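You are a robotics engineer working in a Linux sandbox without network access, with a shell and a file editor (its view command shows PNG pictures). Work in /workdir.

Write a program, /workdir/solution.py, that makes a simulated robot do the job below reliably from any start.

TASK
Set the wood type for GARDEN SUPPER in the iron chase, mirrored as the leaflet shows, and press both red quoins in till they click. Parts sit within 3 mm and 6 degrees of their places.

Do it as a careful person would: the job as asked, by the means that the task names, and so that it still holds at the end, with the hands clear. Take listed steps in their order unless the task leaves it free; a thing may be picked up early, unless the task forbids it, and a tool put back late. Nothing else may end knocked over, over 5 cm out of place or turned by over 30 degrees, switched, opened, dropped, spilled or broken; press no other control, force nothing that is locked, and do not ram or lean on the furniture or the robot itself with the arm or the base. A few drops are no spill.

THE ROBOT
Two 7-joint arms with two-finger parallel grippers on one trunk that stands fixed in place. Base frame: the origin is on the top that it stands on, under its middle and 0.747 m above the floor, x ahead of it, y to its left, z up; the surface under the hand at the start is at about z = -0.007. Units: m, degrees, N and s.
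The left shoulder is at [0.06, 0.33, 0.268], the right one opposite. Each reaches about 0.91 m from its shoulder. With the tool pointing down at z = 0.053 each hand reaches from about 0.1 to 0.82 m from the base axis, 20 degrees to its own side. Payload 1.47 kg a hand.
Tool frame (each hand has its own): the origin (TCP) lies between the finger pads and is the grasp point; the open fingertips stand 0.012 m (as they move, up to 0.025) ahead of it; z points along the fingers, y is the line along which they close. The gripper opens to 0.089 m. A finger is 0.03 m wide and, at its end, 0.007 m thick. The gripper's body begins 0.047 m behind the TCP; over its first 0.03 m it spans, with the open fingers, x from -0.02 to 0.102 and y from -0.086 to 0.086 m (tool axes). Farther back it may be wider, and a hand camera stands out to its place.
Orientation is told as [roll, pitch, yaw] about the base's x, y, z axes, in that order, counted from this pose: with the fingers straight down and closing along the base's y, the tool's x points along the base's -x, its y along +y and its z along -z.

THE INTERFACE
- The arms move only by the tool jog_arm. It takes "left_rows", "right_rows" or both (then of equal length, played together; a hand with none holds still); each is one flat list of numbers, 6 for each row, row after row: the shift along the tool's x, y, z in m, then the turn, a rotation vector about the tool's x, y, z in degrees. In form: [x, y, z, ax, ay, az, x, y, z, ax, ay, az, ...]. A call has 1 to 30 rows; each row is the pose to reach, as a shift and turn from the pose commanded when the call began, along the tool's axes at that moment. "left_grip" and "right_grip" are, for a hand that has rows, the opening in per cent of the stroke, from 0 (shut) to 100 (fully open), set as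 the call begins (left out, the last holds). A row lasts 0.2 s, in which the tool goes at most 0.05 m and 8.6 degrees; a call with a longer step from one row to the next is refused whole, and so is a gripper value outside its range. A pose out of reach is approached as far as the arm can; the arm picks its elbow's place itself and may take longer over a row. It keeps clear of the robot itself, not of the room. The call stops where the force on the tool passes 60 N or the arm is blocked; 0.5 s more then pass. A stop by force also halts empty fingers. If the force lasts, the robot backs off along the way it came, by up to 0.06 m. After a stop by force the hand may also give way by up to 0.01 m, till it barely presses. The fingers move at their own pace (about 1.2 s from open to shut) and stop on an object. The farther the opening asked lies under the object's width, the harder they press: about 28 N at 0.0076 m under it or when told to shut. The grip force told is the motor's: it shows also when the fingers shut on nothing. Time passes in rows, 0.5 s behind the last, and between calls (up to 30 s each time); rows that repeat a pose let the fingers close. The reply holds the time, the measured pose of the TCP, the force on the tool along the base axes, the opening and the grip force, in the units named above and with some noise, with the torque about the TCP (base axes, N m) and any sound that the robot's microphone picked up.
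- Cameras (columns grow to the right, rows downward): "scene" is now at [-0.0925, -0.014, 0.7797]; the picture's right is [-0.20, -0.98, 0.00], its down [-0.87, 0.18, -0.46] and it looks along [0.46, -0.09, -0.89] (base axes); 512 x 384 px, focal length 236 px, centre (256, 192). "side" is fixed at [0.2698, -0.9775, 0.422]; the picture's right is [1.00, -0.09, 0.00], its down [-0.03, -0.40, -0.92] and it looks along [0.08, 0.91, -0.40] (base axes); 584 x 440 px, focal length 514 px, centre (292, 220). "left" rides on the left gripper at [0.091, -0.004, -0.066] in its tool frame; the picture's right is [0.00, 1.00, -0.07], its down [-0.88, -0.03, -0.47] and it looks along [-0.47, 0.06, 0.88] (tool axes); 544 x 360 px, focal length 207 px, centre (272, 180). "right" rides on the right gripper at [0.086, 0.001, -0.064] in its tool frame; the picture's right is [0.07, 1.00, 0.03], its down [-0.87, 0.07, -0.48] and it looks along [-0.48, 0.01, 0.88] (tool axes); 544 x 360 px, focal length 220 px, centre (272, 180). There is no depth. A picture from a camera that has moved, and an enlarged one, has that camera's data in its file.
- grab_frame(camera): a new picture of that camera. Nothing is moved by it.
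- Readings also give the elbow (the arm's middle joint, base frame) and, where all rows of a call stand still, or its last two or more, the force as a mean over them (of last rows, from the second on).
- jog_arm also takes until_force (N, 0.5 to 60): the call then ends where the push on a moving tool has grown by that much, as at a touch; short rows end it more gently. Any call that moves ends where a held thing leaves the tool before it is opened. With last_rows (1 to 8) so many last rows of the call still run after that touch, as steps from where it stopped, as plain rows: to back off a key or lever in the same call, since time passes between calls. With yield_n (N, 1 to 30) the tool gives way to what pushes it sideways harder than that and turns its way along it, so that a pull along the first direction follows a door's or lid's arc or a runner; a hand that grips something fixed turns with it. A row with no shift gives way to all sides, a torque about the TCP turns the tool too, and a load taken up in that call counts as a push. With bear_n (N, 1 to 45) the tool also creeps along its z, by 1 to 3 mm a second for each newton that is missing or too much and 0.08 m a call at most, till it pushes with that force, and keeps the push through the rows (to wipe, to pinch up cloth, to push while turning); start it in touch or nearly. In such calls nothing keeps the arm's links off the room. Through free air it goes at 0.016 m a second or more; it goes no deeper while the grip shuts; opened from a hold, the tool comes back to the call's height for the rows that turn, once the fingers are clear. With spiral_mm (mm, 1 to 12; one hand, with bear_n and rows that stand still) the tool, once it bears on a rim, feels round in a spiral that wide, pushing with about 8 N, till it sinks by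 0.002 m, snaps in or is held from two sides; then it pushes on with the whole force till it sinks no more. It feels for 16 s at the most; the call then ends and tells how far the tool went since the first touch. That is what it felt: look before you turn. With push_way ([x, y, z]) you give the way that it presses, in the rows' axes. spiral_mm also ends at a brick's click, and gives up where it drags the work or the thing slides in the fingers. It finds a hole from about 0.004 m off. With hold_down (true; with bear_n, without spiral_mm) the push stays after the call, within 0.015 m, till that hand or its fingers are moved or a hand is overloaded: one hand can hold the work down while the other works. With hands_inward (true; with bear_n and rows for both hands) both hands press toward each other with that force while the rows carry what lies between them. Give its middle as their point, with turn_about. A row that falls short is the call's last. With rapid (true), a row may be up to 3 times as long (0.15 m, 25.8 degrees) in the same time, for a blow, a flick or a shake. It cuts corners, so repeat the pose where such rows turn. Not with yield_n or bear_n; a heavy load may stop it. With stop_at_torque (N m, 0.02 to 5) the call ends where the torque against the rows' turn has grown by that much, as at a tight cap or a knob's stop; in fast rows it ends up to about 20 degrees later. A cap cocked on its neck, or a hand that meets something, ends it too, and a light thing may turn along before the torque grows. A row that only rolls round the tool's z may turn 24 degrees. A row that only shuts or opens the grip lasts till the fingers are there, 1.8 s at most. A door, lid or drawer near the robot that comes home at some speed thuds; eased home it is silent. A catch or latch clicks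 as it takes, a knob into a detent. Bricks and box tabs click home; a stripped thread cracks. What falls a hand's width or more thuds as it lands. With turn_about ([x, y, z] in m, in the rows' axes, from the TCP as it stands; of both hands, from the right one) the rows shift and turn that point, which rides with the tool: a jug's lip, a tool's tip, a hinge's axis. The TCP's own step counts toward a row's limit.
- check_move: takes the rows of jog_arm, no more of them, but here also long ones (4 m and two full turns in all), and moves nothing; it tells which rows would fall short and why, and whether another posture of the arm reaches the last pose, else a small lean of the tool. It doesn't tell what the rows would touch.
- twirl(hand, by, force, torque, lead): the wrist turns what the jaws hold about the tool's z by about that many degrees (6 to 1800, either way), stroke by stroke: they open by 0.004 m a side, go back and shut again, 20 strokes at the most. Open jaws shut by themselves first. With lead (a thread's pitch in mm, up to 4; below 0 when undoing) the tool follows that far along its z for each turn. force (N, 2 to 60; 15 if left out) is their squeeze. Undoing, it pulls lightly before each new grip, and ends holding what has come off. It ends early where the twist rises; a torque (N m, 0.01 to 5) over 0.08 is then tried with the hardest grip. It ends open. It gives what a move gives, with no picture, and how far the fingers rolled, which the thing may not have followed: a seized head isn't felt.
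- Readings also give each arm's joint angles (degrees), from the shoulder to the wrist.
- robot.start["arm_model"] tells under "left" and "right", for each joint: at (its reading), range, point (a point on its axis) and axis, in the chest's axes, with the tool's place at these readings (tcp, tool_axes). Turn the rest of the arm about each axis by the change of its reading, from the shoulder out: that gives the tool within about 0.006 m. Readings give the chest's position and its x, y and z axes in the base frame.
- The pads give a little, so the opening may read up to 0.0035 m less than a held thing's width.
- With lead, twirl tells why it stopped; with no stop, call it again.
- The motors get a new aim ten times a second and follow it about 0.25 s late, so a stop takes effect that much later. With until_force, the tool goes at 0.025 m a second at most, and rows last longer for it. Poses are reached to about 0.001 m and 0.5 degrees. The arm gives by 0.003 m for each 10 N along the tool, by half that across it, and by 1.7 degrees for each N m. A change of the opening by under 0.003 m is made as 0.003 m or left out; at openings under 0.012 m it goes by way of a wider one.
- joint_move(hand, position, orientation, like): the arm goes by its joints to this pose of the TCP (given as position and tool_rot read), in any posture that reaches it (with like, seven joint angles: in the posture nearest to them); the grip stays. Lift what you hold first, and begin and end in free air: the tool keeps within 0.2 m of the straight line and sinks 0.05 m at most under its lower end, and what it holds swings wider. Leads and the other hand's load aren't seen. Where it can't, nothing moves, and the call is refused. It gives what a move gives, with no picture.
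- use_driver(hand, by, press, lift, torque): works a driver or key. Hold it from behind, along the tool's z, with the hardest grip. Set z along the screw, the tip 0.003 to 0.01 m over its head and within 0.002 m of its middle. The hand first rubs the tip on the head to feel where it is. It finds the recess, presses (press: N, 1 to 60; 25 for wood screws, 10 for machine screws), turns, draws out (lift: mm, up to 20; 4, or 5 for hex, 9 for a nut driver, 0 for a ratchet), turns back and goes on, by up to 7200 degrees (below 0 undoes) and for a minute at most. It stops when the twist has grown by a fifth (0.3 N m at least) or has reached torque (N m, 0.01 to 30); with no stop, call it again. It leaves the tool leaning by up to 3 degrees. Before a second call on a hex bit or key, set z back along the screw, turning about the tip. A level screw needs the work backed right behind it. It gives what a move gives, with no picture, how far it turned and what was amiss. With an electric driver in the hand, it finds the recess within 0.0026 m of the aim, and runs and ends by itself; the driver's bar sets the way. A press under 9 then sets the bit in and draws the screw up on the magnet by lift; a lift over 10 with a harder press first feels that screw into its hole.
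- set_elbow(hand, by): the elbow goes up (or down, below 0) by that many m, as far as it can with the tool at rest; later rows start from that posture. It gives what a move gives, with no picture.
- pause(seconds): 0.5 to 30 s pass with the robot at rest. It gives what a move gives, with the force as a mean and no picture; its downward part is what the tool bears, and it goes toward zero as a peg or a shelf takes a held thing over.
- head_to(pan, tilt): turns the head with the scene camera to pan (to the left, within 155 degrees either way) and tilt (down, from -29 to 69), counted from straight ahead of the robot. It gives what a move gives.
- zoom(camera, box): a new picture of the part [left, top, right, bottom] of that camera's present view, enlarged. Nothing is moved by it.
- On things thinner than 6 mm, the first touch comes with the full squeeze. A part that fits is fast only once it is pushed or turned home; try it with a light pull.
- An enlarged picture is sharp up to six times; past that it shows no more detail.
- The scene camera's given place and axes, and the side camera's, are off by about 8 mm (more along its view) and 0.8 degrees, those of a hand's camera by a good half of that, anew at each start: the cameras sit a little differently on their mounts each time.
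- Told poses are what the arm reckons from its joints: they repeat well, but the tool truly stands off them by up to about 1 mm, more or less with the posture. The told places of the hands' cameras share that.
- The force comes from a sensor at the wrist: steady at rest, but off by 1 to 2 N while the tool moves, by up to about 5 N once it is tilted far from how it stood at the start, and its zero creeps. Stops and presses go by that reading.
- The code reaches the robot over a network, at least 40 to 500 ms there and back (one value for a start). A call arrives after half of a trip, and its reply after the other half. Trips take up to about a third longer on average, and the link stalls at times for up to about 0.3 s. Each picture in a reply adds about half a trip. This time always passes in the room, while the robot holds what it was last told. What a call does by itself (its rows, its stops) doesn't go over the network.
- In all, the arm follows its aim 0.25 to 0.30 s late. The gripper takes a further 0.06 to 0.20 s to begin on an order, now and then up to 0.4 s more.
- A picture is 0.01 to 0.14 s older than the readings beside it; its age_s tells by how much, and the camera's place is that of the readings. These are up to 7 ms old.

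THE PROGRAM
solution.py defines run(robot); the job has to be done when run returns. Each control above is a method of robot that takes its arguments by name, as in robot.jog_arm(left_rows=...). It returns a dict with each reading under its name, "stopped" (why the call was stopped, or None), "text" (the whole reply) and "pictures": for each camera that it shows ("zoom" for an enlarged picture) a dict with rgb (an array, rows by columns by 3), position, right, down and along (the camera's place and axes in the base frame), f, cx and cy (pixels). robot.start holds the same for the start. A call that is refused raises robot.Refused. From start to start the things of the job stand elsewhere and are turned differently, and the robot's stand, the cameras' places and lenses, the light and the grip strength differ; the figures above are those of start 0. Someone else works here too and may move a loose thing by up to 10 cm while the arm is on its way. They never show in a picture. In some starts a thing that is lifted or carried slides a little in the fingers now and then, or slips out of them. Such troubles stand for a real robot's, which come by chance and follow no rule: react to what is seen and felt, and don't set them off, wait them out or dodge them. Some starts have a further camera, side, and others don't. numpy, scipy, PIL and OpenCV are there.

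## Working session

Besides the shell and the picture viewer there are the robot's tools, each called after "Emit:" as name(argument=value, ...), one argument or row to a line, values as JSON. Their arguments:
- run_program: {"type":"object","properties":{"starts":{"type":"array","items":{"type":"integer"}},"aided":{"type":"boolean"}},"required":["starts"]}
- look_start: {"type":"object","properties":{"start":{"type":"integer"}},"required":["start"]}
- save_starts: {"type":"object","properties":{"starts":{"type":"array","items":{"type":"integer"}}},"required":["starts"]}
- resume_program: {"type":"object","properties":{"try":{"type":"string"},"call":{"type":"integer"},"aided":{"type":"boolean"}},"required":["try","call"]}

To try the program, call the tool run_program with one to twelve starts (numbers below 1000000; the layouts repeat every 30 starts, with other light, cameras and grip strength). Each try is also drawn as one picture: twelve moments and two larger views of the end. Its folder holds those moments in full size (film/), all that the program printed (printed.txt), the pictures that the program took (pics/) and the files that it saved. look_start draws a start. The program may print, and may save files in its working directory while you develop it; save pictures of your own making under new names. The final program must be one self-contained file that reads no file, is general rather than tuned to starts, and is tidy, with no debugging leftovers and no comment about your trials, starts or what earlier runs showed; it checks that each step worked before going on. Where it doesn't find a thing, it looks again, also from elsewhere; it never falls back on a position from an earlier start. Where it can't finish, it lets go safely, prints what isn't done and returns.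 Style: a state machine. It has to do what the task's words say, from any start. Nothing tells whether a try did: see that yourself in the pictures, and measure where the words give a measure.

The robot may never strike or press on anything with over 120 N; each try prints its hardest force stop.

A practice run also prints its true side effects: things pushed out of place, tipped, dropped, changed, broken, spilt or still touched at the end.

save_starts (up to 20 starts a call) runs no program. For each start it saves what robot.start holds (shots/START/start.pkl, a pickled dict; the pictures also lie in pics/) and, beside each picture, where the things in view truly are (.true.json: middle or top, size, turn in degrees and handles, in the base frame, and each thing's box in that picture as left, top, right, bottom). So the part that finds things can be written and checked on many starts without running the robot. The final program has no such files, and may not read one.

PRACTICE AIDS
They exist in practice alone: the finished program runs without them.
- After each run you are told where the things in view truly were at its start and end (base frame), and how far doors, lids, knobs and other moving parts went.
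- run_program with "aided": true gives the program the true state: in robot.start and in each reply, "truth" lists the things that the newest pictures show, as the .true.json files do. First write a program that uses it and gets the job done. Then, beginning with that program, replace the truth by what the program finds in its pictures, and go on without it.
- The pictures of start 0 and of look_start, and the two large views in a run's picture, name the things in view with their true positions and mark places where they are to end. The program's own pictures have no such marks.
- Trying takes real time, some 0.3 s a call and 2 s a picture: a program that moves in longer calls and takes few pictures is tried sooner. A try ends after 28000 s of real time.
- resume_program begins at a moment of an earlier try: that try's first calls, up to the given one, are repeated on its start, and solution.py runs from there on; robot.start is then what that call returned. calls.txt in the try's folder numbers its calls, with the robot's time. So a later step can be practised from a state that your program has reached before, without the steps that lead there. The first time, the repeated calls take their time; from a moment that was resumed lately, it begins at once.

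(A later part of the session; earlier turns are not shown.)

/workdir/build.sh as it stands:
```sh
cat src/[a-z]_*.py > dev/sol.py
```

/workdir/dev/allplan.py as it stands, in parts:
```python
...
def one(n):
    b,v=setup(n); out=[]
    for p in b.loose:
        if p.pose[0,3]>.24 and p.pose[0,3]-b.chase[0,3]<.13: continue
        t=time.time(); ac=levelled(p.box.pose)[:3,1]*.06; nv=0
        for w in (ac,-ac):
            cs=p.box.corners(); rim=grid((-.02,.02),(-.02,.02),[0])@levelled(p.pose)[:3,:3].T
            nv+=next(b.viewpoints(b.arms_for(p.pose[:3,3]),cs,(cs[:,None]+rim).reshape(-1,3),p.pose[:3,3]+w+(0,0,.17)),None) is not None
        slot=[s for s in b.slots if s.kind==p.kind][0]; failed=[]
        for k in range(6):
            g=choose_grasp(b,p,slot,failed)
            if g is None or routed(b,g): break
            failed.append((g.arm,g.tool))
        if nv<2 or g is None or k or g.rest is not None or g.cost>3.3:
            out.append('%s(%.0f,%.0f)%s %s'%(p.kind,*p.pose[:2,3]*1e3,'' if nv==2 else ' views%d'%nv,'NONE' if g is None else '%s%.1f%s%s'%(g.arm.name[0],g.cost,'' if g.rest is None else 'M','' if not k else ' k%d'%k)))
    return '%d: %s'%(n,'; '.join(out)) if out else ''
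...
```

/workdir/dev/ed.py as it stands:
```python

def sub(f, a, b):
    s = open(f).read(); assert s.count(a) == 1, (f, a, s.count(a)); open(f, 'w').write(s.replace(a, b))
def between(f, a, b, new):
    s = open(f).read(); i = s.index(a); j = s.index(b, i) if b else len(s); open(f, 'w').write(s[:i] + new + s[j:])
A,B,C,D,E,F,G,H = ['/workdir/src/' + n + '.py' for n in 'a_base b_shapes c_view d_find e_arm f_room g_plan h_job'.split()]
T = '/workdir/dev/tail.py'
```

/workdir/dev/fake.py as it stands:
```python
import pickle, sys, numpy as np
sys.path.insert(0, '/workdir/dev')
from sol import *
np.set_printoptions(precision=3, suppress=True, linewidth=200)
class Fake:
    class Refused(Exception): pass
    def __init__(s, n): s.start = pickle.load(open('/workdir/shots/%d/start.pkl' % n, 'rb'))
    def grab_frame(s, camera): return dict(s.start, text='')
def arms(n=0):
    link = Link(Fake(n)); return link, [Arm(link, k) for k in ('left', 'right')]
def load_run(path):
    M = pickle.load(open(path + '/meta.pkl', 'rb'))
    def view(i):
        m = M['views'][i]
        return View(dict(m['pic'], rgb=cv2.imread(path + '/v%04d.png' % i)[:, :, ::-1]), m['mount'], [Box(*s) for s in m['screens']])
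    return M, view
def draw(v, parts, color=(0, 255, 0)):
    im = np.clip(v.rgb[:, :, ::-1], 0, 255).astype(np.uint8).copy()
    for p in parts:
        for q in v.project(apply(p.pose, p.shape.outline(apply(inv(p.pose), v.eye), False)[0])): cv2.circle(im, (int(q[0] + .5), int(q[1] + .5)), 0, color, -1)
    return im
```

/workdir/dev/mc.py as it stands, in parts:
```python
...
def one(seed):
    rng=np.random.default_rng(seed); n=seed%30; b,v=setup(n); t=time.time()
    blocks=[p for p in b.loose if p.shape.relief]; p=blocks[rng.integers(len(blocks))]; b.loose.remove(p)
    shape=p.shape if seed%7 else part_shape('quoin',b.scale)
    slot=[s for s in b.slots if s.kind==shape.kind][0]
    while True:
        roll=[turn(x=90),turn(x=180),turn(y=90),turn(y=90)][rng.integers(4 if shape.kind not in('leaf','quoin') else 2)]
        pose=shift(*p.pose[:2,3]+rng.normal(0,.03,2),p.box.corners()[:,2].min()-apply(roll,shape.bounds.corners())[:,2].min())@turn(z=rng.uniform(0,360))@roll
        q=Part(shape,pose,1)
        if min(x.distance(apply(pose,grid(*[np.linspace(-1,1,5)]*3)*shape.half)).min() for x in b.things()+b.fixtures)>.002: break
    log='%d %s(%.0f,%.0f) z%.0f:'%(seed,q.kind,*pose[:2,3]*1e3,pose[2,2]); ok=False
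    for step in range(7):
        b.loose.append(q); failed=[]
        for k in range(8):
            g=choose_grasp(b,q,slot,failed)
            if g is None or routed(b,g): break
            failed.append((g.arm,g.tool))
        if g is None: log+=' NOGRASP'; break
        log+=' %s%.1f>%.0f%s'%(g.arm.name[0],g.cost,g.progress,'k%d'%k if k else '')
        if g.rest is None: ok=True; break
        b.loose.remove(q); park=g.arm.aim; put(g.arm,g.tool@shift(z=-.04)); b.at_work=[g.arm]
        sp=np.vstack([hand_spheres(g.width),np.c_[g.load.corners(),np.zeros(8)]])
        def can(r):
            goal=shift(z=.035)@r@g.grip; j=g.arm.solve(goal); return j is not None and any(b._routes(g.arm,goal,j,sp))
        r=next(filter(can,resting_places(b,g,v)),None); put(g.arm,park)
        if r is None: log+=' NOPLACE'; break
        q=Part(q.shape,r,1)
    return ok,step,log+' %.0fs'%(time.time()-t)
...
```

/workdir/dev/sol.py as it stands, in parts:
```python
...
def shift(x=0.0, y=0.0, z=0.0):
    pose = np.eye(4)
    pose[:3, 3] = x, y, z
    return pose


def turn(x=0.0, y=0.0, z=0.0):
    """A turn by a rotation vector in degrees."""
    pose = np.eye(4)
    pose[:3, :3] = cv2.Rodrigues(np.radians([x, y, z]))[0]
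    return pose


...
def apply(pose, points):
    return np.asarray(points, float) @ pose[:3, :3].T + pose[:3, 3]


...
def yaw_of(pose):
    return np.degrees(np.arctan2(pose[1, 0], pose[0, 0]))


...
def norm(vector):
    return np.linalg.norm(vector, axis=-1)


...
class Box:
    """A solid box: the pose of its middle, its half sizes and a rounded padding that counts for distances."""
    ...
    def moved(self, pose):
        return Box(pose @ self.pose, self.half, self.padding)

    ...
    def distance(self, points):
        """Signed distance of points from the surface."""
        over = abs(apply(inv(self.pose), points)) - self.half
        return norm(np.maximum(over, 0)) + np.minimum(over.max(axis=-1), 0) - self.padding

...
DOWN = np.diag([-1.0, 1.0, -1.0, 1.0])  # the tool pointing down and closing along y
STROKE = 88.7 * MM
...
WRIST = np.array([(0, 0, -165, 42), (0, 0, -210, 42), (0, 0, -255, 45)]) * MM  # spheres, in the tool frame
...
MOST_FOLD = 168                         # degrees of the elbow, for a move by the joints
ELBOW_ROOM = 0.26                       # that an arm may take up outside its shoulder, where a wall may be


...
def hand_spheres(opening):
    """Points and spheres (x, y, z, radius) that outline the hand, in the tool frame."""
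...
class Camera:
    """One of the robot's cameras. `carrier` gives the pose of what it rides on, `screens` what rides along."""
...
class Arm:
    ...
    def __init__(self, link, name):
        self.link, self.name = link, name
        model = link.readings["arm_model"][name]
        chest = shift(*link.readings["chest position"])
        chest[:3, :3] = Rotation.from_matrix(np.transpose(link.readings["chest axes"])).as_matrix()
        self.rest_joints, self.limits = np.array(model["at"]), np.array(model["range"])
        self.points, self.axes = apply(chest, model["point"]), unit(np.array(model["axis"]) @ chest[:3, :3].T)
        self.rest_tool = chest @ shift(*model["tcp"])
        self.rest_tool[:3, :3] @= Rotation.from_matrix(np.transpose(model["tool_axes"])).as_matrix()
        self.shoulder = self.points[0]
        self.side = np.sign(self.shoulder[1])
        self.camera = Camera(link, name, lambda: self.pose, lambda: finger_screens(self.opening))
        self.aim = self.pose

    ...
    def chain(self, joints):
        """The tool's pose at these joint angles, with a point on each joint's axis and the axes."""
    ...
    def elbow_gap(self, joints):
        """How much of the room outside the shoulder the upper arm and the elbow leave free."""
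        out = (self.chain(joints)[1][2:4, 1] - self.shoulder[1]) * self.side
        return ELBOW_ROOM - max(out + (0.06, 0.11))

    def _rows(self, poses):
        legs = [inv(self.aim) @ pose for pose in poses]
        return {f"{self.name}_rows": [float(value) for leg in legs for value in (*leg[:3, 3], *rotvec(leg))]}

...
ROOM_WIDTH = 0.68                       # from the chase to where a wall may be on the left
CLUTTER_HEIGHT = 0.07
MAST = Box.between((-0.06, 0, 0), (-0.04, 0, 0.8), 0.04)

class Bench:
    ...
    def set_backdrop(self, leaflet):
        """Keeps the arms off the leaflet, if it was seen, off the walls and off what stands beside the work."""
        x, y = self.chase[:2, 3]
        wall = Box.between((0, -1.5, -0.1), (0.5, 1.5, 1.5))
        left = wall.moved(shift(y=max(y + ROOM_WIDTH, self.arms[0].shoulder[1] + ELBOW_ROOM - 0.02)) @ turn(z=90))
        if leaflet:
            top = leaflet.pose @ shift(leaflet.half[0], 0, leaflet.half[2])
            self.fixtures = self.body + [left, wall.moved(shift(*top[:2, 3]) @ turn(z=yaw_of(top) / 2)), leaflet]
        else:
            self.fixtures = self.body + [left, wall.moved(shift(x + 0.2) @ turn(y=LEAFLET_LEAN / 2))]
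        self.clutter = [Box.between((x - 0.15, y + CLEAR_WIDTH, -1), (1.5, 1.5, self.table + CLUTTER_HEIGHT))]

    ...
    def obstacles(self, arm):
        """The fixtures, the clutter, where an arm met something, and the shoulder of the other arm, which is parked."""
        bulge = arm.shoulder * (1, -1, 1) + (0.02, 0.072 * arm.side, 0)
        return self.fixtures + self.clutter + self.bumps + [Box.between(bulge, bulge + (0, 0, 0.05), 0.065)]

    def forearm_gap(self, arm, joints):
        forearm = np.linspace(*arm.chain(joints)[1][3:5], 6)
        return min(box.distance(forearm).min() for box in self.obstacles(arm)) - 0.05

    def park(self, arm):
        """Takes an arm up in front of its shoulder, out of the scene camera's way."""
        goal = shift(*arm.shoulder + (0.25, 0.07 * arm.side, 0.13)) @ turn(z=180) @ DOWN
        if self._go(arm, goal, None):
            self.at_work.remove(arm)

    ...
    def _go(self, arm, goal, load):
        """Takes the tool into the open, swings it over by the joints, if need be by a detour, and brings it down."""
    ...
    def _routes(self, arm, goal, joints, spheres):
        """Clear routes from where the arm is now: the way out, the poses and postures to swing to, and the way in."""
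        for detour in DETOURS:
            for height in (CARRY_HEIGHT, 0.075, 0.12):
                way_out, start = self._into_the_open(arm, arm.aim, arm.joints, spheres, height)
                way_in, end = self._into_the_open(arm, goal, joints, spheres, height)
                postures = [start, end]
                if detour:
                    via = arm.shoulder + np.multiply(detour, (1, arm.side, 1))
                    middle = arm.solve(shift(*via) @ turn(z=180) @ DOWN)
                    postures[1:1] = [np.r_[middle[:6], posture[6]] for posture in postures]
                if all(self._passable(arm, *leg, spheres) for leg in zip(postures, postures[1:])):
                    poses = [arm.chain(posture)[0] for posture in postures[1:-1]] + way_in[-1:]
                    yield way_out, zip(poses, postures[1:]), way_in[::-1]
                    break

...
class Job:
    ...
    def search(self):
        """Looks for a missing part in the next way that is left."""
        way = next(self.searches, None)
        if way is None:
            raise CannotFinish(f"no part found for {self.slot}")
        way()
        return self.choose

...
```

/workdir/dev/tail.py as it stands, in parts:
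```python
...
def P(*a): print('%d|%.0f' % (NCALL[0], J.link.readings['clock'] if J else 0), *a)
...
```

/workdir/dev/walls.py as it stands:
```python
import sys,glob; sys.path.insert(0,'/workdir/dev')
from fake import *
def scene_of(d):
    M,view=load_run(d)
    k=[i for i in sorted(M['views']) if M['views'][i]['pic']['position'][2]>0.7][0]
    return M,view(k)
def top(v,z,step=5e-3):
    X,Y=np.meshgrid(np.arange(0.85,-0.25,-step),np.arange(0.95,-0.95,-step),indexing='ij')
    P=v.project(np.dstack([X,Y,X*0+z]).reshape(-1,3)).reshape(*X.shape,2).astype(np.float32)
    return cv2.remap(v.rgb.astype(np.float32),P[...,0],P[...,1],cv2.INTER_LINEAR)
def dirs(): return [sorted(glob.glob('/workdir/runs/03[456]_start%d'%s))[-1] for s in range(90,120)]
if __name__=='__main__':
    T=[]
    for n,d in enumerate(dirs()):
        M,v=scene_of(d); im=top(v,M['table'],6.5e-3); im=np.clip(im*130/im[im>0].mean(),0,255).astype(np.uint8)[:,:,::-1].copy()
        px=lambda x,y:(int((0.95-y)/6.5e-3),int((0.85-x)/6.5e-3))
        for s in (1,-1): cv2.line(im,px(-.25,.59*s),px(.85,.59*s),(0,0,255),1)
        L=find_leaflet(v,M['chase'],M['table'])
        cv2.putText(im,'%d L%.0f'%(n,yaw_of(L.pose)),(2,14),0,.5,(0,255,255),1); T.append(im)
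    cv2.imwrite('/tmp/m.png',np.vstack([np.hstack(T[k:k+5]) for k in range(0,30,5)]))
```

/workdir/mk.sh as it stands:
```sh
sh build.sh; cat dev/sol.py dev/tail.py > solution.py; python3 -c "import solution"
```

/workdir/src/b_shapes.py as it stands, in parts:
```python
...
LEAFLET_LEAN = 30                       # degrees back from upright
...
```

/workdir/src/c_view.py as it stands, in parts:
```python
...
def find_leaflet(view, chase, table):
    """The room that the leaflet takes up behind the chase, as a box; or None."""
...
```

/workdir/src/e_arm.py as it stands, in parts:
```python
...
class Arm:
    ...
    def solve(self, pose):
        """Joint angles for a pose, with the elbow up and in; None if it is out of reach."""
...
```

```bash
cd /workdir; sed -i 's/if p.pose\[0,3\]>.24 and p.pose\[0,3\]-b.chase\[0,3\]<.13: continue/if p.pose[0,3]>.24 and p.pose[0,3]-b.chase[0,3]<.13 and abs(p.pose[1,3])<.25 and n not in (20,29): continue/' dev/allplan.py; time python3 dev/allplan.py > /tmp/ap0.txt; wc /tmp/ap0.txt; cat > /tmp/w.py <<'EOF'
import sys; sys.path.insert(0,'/workdir/dev')
from fake import *
link,(L,R)=arms(3)
park=shift(*L.shoulder+(0.25,0.07,0.13))@turn(z=180)@DOWN; S=hand_spheres(STROKE); P=apply(park,S[:,:3]); print(P.min(0),P.max(0),P[-6:])
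for q in ([70.5,60.5,0.9,46.5,-31.8,65.9,-97.7],[75.9,63.7,1.1,38.1,-0.9,78,-73.4]):
    t,p,a=R.chain(np.array(q)); print(p[3:],t[:3,3]); W=apply(t,WRIST[:,:3]); print(W)
    F=np.linspace(p[3],p[4],6)
    print('forearm',(norm(F[:,None]-P)-S[:,3]).min(),'wrist',(norm(W[:,None]-P)-S[:,3]-WRIST[:,3:]).min())
EOF
python3 /tmp/w.py
```

```text
 23 113 924 /tmp/ap0.txt
[0.27  0.318 0.386] [0.405 0.482 0.653] [[0.405 0.4   0.476]
 [0.37  0.4   0.508]
 [0.27  0.4   0.503]
 [0.31  0.4   0.563]
 [0.31  0.4   0.608]
 [0.31  0.4   0.653]]
[[ 0.153 -0.065  0.367]
 [ 0.267  0.266  0.341]
 [ 0.267  0.266  0.341]
 [ 0.324  0.342  0.262]] [0.398 0.342 0.132]
[[0.316 0.342 0.275]
 [0.294 0.342 0.314]
 [0.272 0.341 0.353]]
forearm 0.09787912938610516 wrist -0.004101680246878528
[[ 0.129 -0.052  0.351]
 [ 0.211  0.289  0.357]
 [ 0.211  0.289  0.357]
 [ 0.229  0.363  0.26 ]] [0.229 0.364 0.11 ]
[[0.229 0.363 0.275]
 [0.229 0.363 0.32 ]
 [0.229 0.363 0.365]]
forearm 0.10666442092001205 wrist 0.024445514730813522
real	1m40.523s
user	3m4.637s
sys	0m0.570s
```

```bash
cd /workdir; cat > /tmp/e.py <<'EOF'
import sys; sys.path.insert(0,'/workdir/dev')
from ed import *
sub(E,"""ELBOW_ROOM = 0.26                       # that an arm may take up outside its shoulder, where a wall may be
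""","""ELBOW_ROOM = 0.26                       # that an arm may take up outside its shoulder at the most
WALL = Box.between((0, -1.5, -0.1), (0.5, 1.5, 1.5))  # with its face at x = 0
""")
sub(E,"""        self.camera = Camera(link, name, lambda""","""        self.walls = [WALL.moved(shift(*self.shoulder[:2]) @ turn(z=90 * self.side) @ shift(ELBOW_ROOM))]
        self.parking = shift(*self.shoulder + (0.25, 0.07 * self.side, 0.13)) @ turn(z=180) @ DOWN
        self.camera = Camera(link, name, lambda""")
between(E,"""        \"\"\"How much of the room outside""","    def _rows",'''        """How far the upper arm and the elbow keep from the walls beside the arm."""
        _, points, axes = self.chain(joints)
        outline = [points[2], points[3] - 0.07 * axes[3], points[3] + 0.07 * axes[3]]
        return min(wall.distance(outline).min() for wall in self.walls) - 0.06

''')
between(F,"""        wall = Box.between((0, -1.5""","        self.clutter = [Box",'''        yaw = np.clip(yaw_of(leaflet.pose), -MOST_ASKEW, MOST_ASKEW) if leaflet else MOST_ASKEW
        left = WALL.moved(shift(x, y) @ turn(z=90 + yaw) @ shift(ROOM_WIDTH))
        self.arms[0].walls[1:] = [left]
        if leaflet:
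            top = apply(leaflet.pose, leaflet.half * (1, 0, 1))
            self.fixtures = self.body + [left, WALL.moved(shift(*top[:2]) @ turn(z=yaw / 2)), leaflet]
        else:
            self.fixtures = self.body + [left, WALL.moved(shift(x + 0.2) @ turn(y=LEAFLET_LEAN / 2))]
''')
sub(F,"""CLUTTER_HEIGHT = 0.07
""","""MOST_ASKEW = 8                          # degrees that the table and its walls may be turned against the robot
CLUTTER_HEIGHT = 0.07
""")
between(F,'''        """The fixtures, the clutter''',"    def forearm_gap",'''        """The fixtures, the clutter, where an arm met something, and the other arm's shoulder and parked hand."""
        other = next(other for other in self.arms if other is not arm)
        bulge = other.shoulder + (0.02, 0.072 * arm.side, 0)
        shoulder = Box.between(bulge, bulge + (0, 0, 0.05), 0.065)
        hand = Box.between((-0.07, -0.085, -0.4), (0.115, 0.085, 0.06), 0.02).moved(other.parking)
        return self.fixtures + self.clutter + self.bumps + [shoulder, hand]

''')
sub(F,"""        goal = shift(*arm.shoulder + (0.25, 0.07 * arm.side, 0.13)) @ turn(z=180) @ DOWN
        if self._go(arm, goal, None):""","""        if self._go(arm, arm.parking, None):""")
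sub(F,"""                    postures[1:1] = [np.r_""","""                    if middle is None:
                        break
                    postures[1:1] = [np.r_""")
EOF
python3 /tmp/e.py; sh build.sh; python3 dev/allplan.py > /tmp/ap1.txt; diff /tmp/ap0.txt /tmp/ap1.txt; echo; cat /tmp/ap1.txt
```

```text
1,23d0
< 0: daisy(167,-215) r1.7M
< 2: daisy(92,-255) r2.5M; U(105,241) l1.9M
< 4: R(175,344) l1.8M; U(68,202) r2.4M; P(197,402) l1.4M
< 5: daisy(69,-229) r1.8M
< 6: E(320,421) l0.8M; S(166,-306) r2.1M
< 7: D(55,173) l1.7M
< 9: E(156,-496) r1.1M; daisy(179,-447) r1.4M
< 10: N(-8,143) l2.1M; U(193,402) l1.4M
< 11: G(195,368) l1.4M
< 12: R(179,241) l1.6M; E(187,-394) r1.6M
< 13: E(169,-305) r1.7M; daisy(100,-241) r2.0M; P(163,246) l1.6M
< 15: G(154,362) l2.5M; D(186,214) l1.7M; daisy(83,-195) r1.6M; P(207,240) r2.0M
< 16: D(62,173) l1.7M; N(180,362) l1.8M; P(172,416) l1.6M
< 17: E(199,-300) r1.3M; leaf(124,181) l1.7M
< 18: N(134,226) l1.6M; strip(171,-375) r2.3M
< 19: strip(127,-222) r1.7M
< 20: R(149,-224) r1.6M; E(99,-448) r1.7M
< 22: A(177,-292) r1.3M
< 24: G(209,402) l1.4M; D(190,-330) r1.3M; P(34,172) l1.8M
< 25: N(85,-160) r1.5M
< 27: N(99,254) l2.4M; daisy(149,-190) r1.7M; P(171,-271) r1.4M
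< 28: D(84,222) l2.1M
< 29: daisy(186,-272) r1.6M; S(158,189) r1.7M
multiprocessing.pool.RemoteTraceback: 
"""
Traceback (most recent call last):
  File "/workdir/dev/allplan.py", line 23, in one
    b,v=setup(n); out=[]
        ~~~~~^^^
  File "/workdir/dev/allplan.py", line 8, in setup
    link,A=arms(n); b=Bench(A)
                      ~~~~~^^^
  File "/workdir/dev/sol.py", line 1371, in __init__
    self.chase, self.chase_shape = None, ChaseShape(1.0)
                                         ~~~~~~~~~~^^^^^
  File "/workdir/dev/sol.py", line 237, in __init__
    self.inner, self.outer = INNER * scale, (INNER + WALL) * scale
                                             ~~~~~~^~~~~~
TypeError: unsupported operand type(s) for +: 'float' and 'Box'
"""

The above exception was the direct cause of the following exception:

Traceback (most recent call last):
  File "/workdir/dev/allplan.py", line 39, in <module>
    for s in Pool(2).imap(one,list(map(int,sys.argv[1:])) or range(30)):
             ~~~~~~~~~~~~^^^^^^^^^^^^^^^^^^^^^^^^^^^^^^^^^^^^^^^^^^^^^^
TypeError: unsupported operand type(s) for +: 'float' and 'Box'
```

```bash
cd /workdir; sed -i 's/\bWALL\.moved/ROOM_WALL.moved/g; s/^WALL = Box/ROOM_WALL = Box/' src/e_arm.py src/f_room.py; sh build.sh; grep -oE '^(def |class )?[A-Za-z_]+ ?[=(:]' dev/sol.py | sort | uniq -d; python3 dev/allplan.py > /tmp/ap1.txt; diff /tmp/ap0.txt /tmp/ap1.txt
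```

```text
1a2
> 1: P(256,-296) r1.1M
3,4c4,6
< 4: R(175,344) l1.8M; U(68,202) r2.4M; P(197,402) l1.4M
< 5: daisy(69,-229) r1.8M
---
> 3: A(233,279) l1.4M
> 4: R(175,344) l1.8M; E(245,-304) r1.4M; U(68,202) r2.4M; P(197,402) l1.4M
> 5: daisy(69,-229) r1.8M; U(218,315) l1.4M
6a9
> 8: P(209,-296) r1.6M
8c11
< 10: N(-8,143) l2.1M; U(193,402) l1.4M
---
> 10: D(228,265) l1.4M; N(-8,143) l2.1M; U(193,402) l1.4M
12c15,16
< 15: G(154,362) l2.5M; D(186,214) l1.7M; daisy(83,-195) r1.6M; P(207,240) r2.0M
---
> 14: P(237,326) l1.4M
> 15: G(154,362) l2.5M; R(223,284) l1.9M; D(186,214) l1.7M; daisy(83,-195) r1.6M; P(207,240) r2.1M; P(231,329) l1.4M
17c21,22
< 20: R(149,-224) r1.6M; E(99,-448) r1.7M
---
> 20: R(149,-224) r1.6M; E(99,-448) views1 r1.7M
> 21: S(186,272) l1.4M
22c27
< 28: D(84,222) l2.1M
---
> 28: D(84,222) l2.1M; S(246,308) l1.4M
```

```bash
cd /workdir; sed -i 's/(0.25, 0.07 \* self.side, 0.13)/(0.25, 0.07 * self.side, 0.21)/' src/e_arm.py; sed -i 's/for a in A: put(a,.*/for a in A: put(a,a.parking)/' dev/allplan.py; sh build.sh; python3 - <<'EOF'
import sys; sys.path.insert(0,'/workdir/dev')
from fake import *
link,(L,R)=arms(29)
q=L.solve(L.parking); print(q, L.chain(q)[1])
EOF
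python3 dev/allplan.py > /tmp/ap1.txt; diff /tmp/ap0.txt /tmp/ap1.txt
```

```text
[-15.642 -33.144   0.    104.55   -0.001 108.597 -15.653] [[ 0.06   0.33   0.268]
 [ 0.06   0.33   0.268]
 [-0.094  0.287  0.513]
 [-0.052  0.299  0.542]
 [ 0.237  0.38   0.725]
 [ 0.237  0.38   0.725]
 [ 0.31   0.4    0.628]]
12c12,13
< 15: G(154,362) l2.5M; D(186,214) l1.7M; daisy(83,-195) r1.6M; P(207,240) r2.0M
---
> 14: P(237,326) l1.4M k2
> 15: G(154,362) l2.5M; D(186,214) l1.7M; daisy(83,-195) r1.6M; P(207,240) r2.1M; P(231,329) l1.4M k2
```

```bash
cd /workdir; cat > /tmp/w2.py <<'EOF'
import sys,glob,re; sys.path.insert(0,'/workdir/dev')
from walls import *
from multiprocessing import Pool
def work(d):
    M,v=scene_of(d); _,view=load_run(d)
    n=int(re.search(r'(\d+)\|\d+ survey',open(d+'/printed.txt').read())[1])
    L=find_leaflet(view(n-16),M['chase'],M['table']); L0=find_leaflet(v,M['chase'],M['table'])
    c=M['chase']; y=np.radians(yaw_of((L or L0).pose))
    return '%.1f/%s wall %.2f'%(yaw_of(L0.pose),L and round(yaw_of(L.pose),1),c[1,3]+.68/np.cos(y)+(-.1-c[0,3])*np.tan(y))
print('; '.join('%d: %s'%x for x in enumerate(Pool(2).map(work,dirs()))))
EOF
python3 /tmp/w2.py; cat > /tmp/mc2.py <<'EOF'
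import sys; sys.path.insert(0,'/workdir/dev')
from mc import *
R=Pool(2).map(one,[30*k+n for k in range(25) for n in (20,29,25)],1)
print(np.bincount([r[1] for r in R if r[0]]))
for ok,step,log in R:
    if not ok or step>3: print(log)
EOF
timeout 500 python3 /tmp/mc2.py
```

```text
0: -0.4/-0.5 wall 0.60; 1: 2.9/2.6 wall 0.65; 2: -6.1/-4.7 wall 0.66; 3: 5.6/4.6 wall 0.65; 4: 2.9/2.0 wall 0.66; 5: -4.8/-4.1 wall 0.73; 6: -6.2/-7.4 wall 0.81; 7: 2.6/3.3 wall 0.62; 8: -4.2/-3.3 wall 0.70; 9: -5.7/-5.5 wall 0.65; 10: -1.2/-1.8 wall 0.78; 11: 6.9/6.2 wall 0.63; 12: -4.0/-3.7 wall 0.76; 13: 1.2/0.3 wall 0.68; 14: -0.0/-0.4 wall 0.66; 15: -1.2/-1.4 wall 0.64; 16: 1.5/1.5 wall 0.76; 17: -0.4/-0.8 wall 0.70; 18: -0.9/-0.5 wall 0.61; 19: -2.6/-3.9 wall 0.72; 20: 4.4/4.5 wall 0.52; 21: 3.7/3.6 wall 0.62; 22: -6.8/-5.6 wall 0.70; 23: -1.0/-0.6 wall 0.63; 24: -4.7/-5.5 wall 0.72; 25: -6.3/-6.0 wall 0.59; 26: 5.5/5.0 wall 0.68; 27: -1.1/-2.1 wall 0.59; 28: 2.1/3.4 wall 0.65; 29: 6.8/6.6 wall 0.48multiprocessing.pool.RemoteTraceback: 
"""
Traceback (most recent call last):
  File "/workdir/dev/mc.py", line 26, in one
    r=next(filter(can,resting_places(b,g,v)),None); put(g.arm,park)
  File "/workdir/dev/mc.py", line 25, in can
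    goal=shift(z=.035)@r@g.grip; j=g.arm.solve(goal); return j is not None and any(b._routes(g.arm,goal,j,sp))
                                                                               ~~~^^^^^^^^^^^^^^^^^^^^^^^^^^^^
  File "/workdir/dev/sol.py", line 1502, in _routes
    way_out, start = self._into_the_open(arm, arm.aim, arm.joints, spheres, height)
                     ~~~~~~~~~~~~~~~~~~~^^^^^^^^^^^^^^^^^^^^^^^^^^^^^^^^^^^^^^^^^^^
  File "/workdir/dev/sol.py", line 1533, in _into_the_open
    least_slack = min(arm.slack(joints) - 1, 2)
                      ~~~~~~~~~^^^^^^^^
  File "/workdir/dev/sol.py", line 1226, in slack
    return min((joints - self.limits[:, 0]).min(), (self.limits[:, 1] - joints).min(), joints[5] - 8)
                                                                                       ~~~~~~^^^
IndexError: too many indices for array: array is 0-dimensional, but 1 were indexed
"""

The above exception was the direct cause of the following exception:

Traceback (most recent call last):
  File "/tmp/mc2.py", line 3, in <module>
    R=Pool(2).map(one,[30*k+n for k in range(25) for n in (20,29,25)],1)
IndexError: too many indices for array: array is 0-dimensional, but 1 were indexed
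```

```bash
cd /workdir; sed -i 's/g.tool@shift(z=-.04)/g.tool@shift(z=-.05)/' dev/mc.py; timeout 560 python3 /tmp/mc2.py 2>&1 | tail -15
```

```text
[ 0 38 35  2]
```

```bash
cd /workdir; sh mk.sh; python3 -c "import solution"; cp -r src /tmp/src_037
```

```text
(no output)
```

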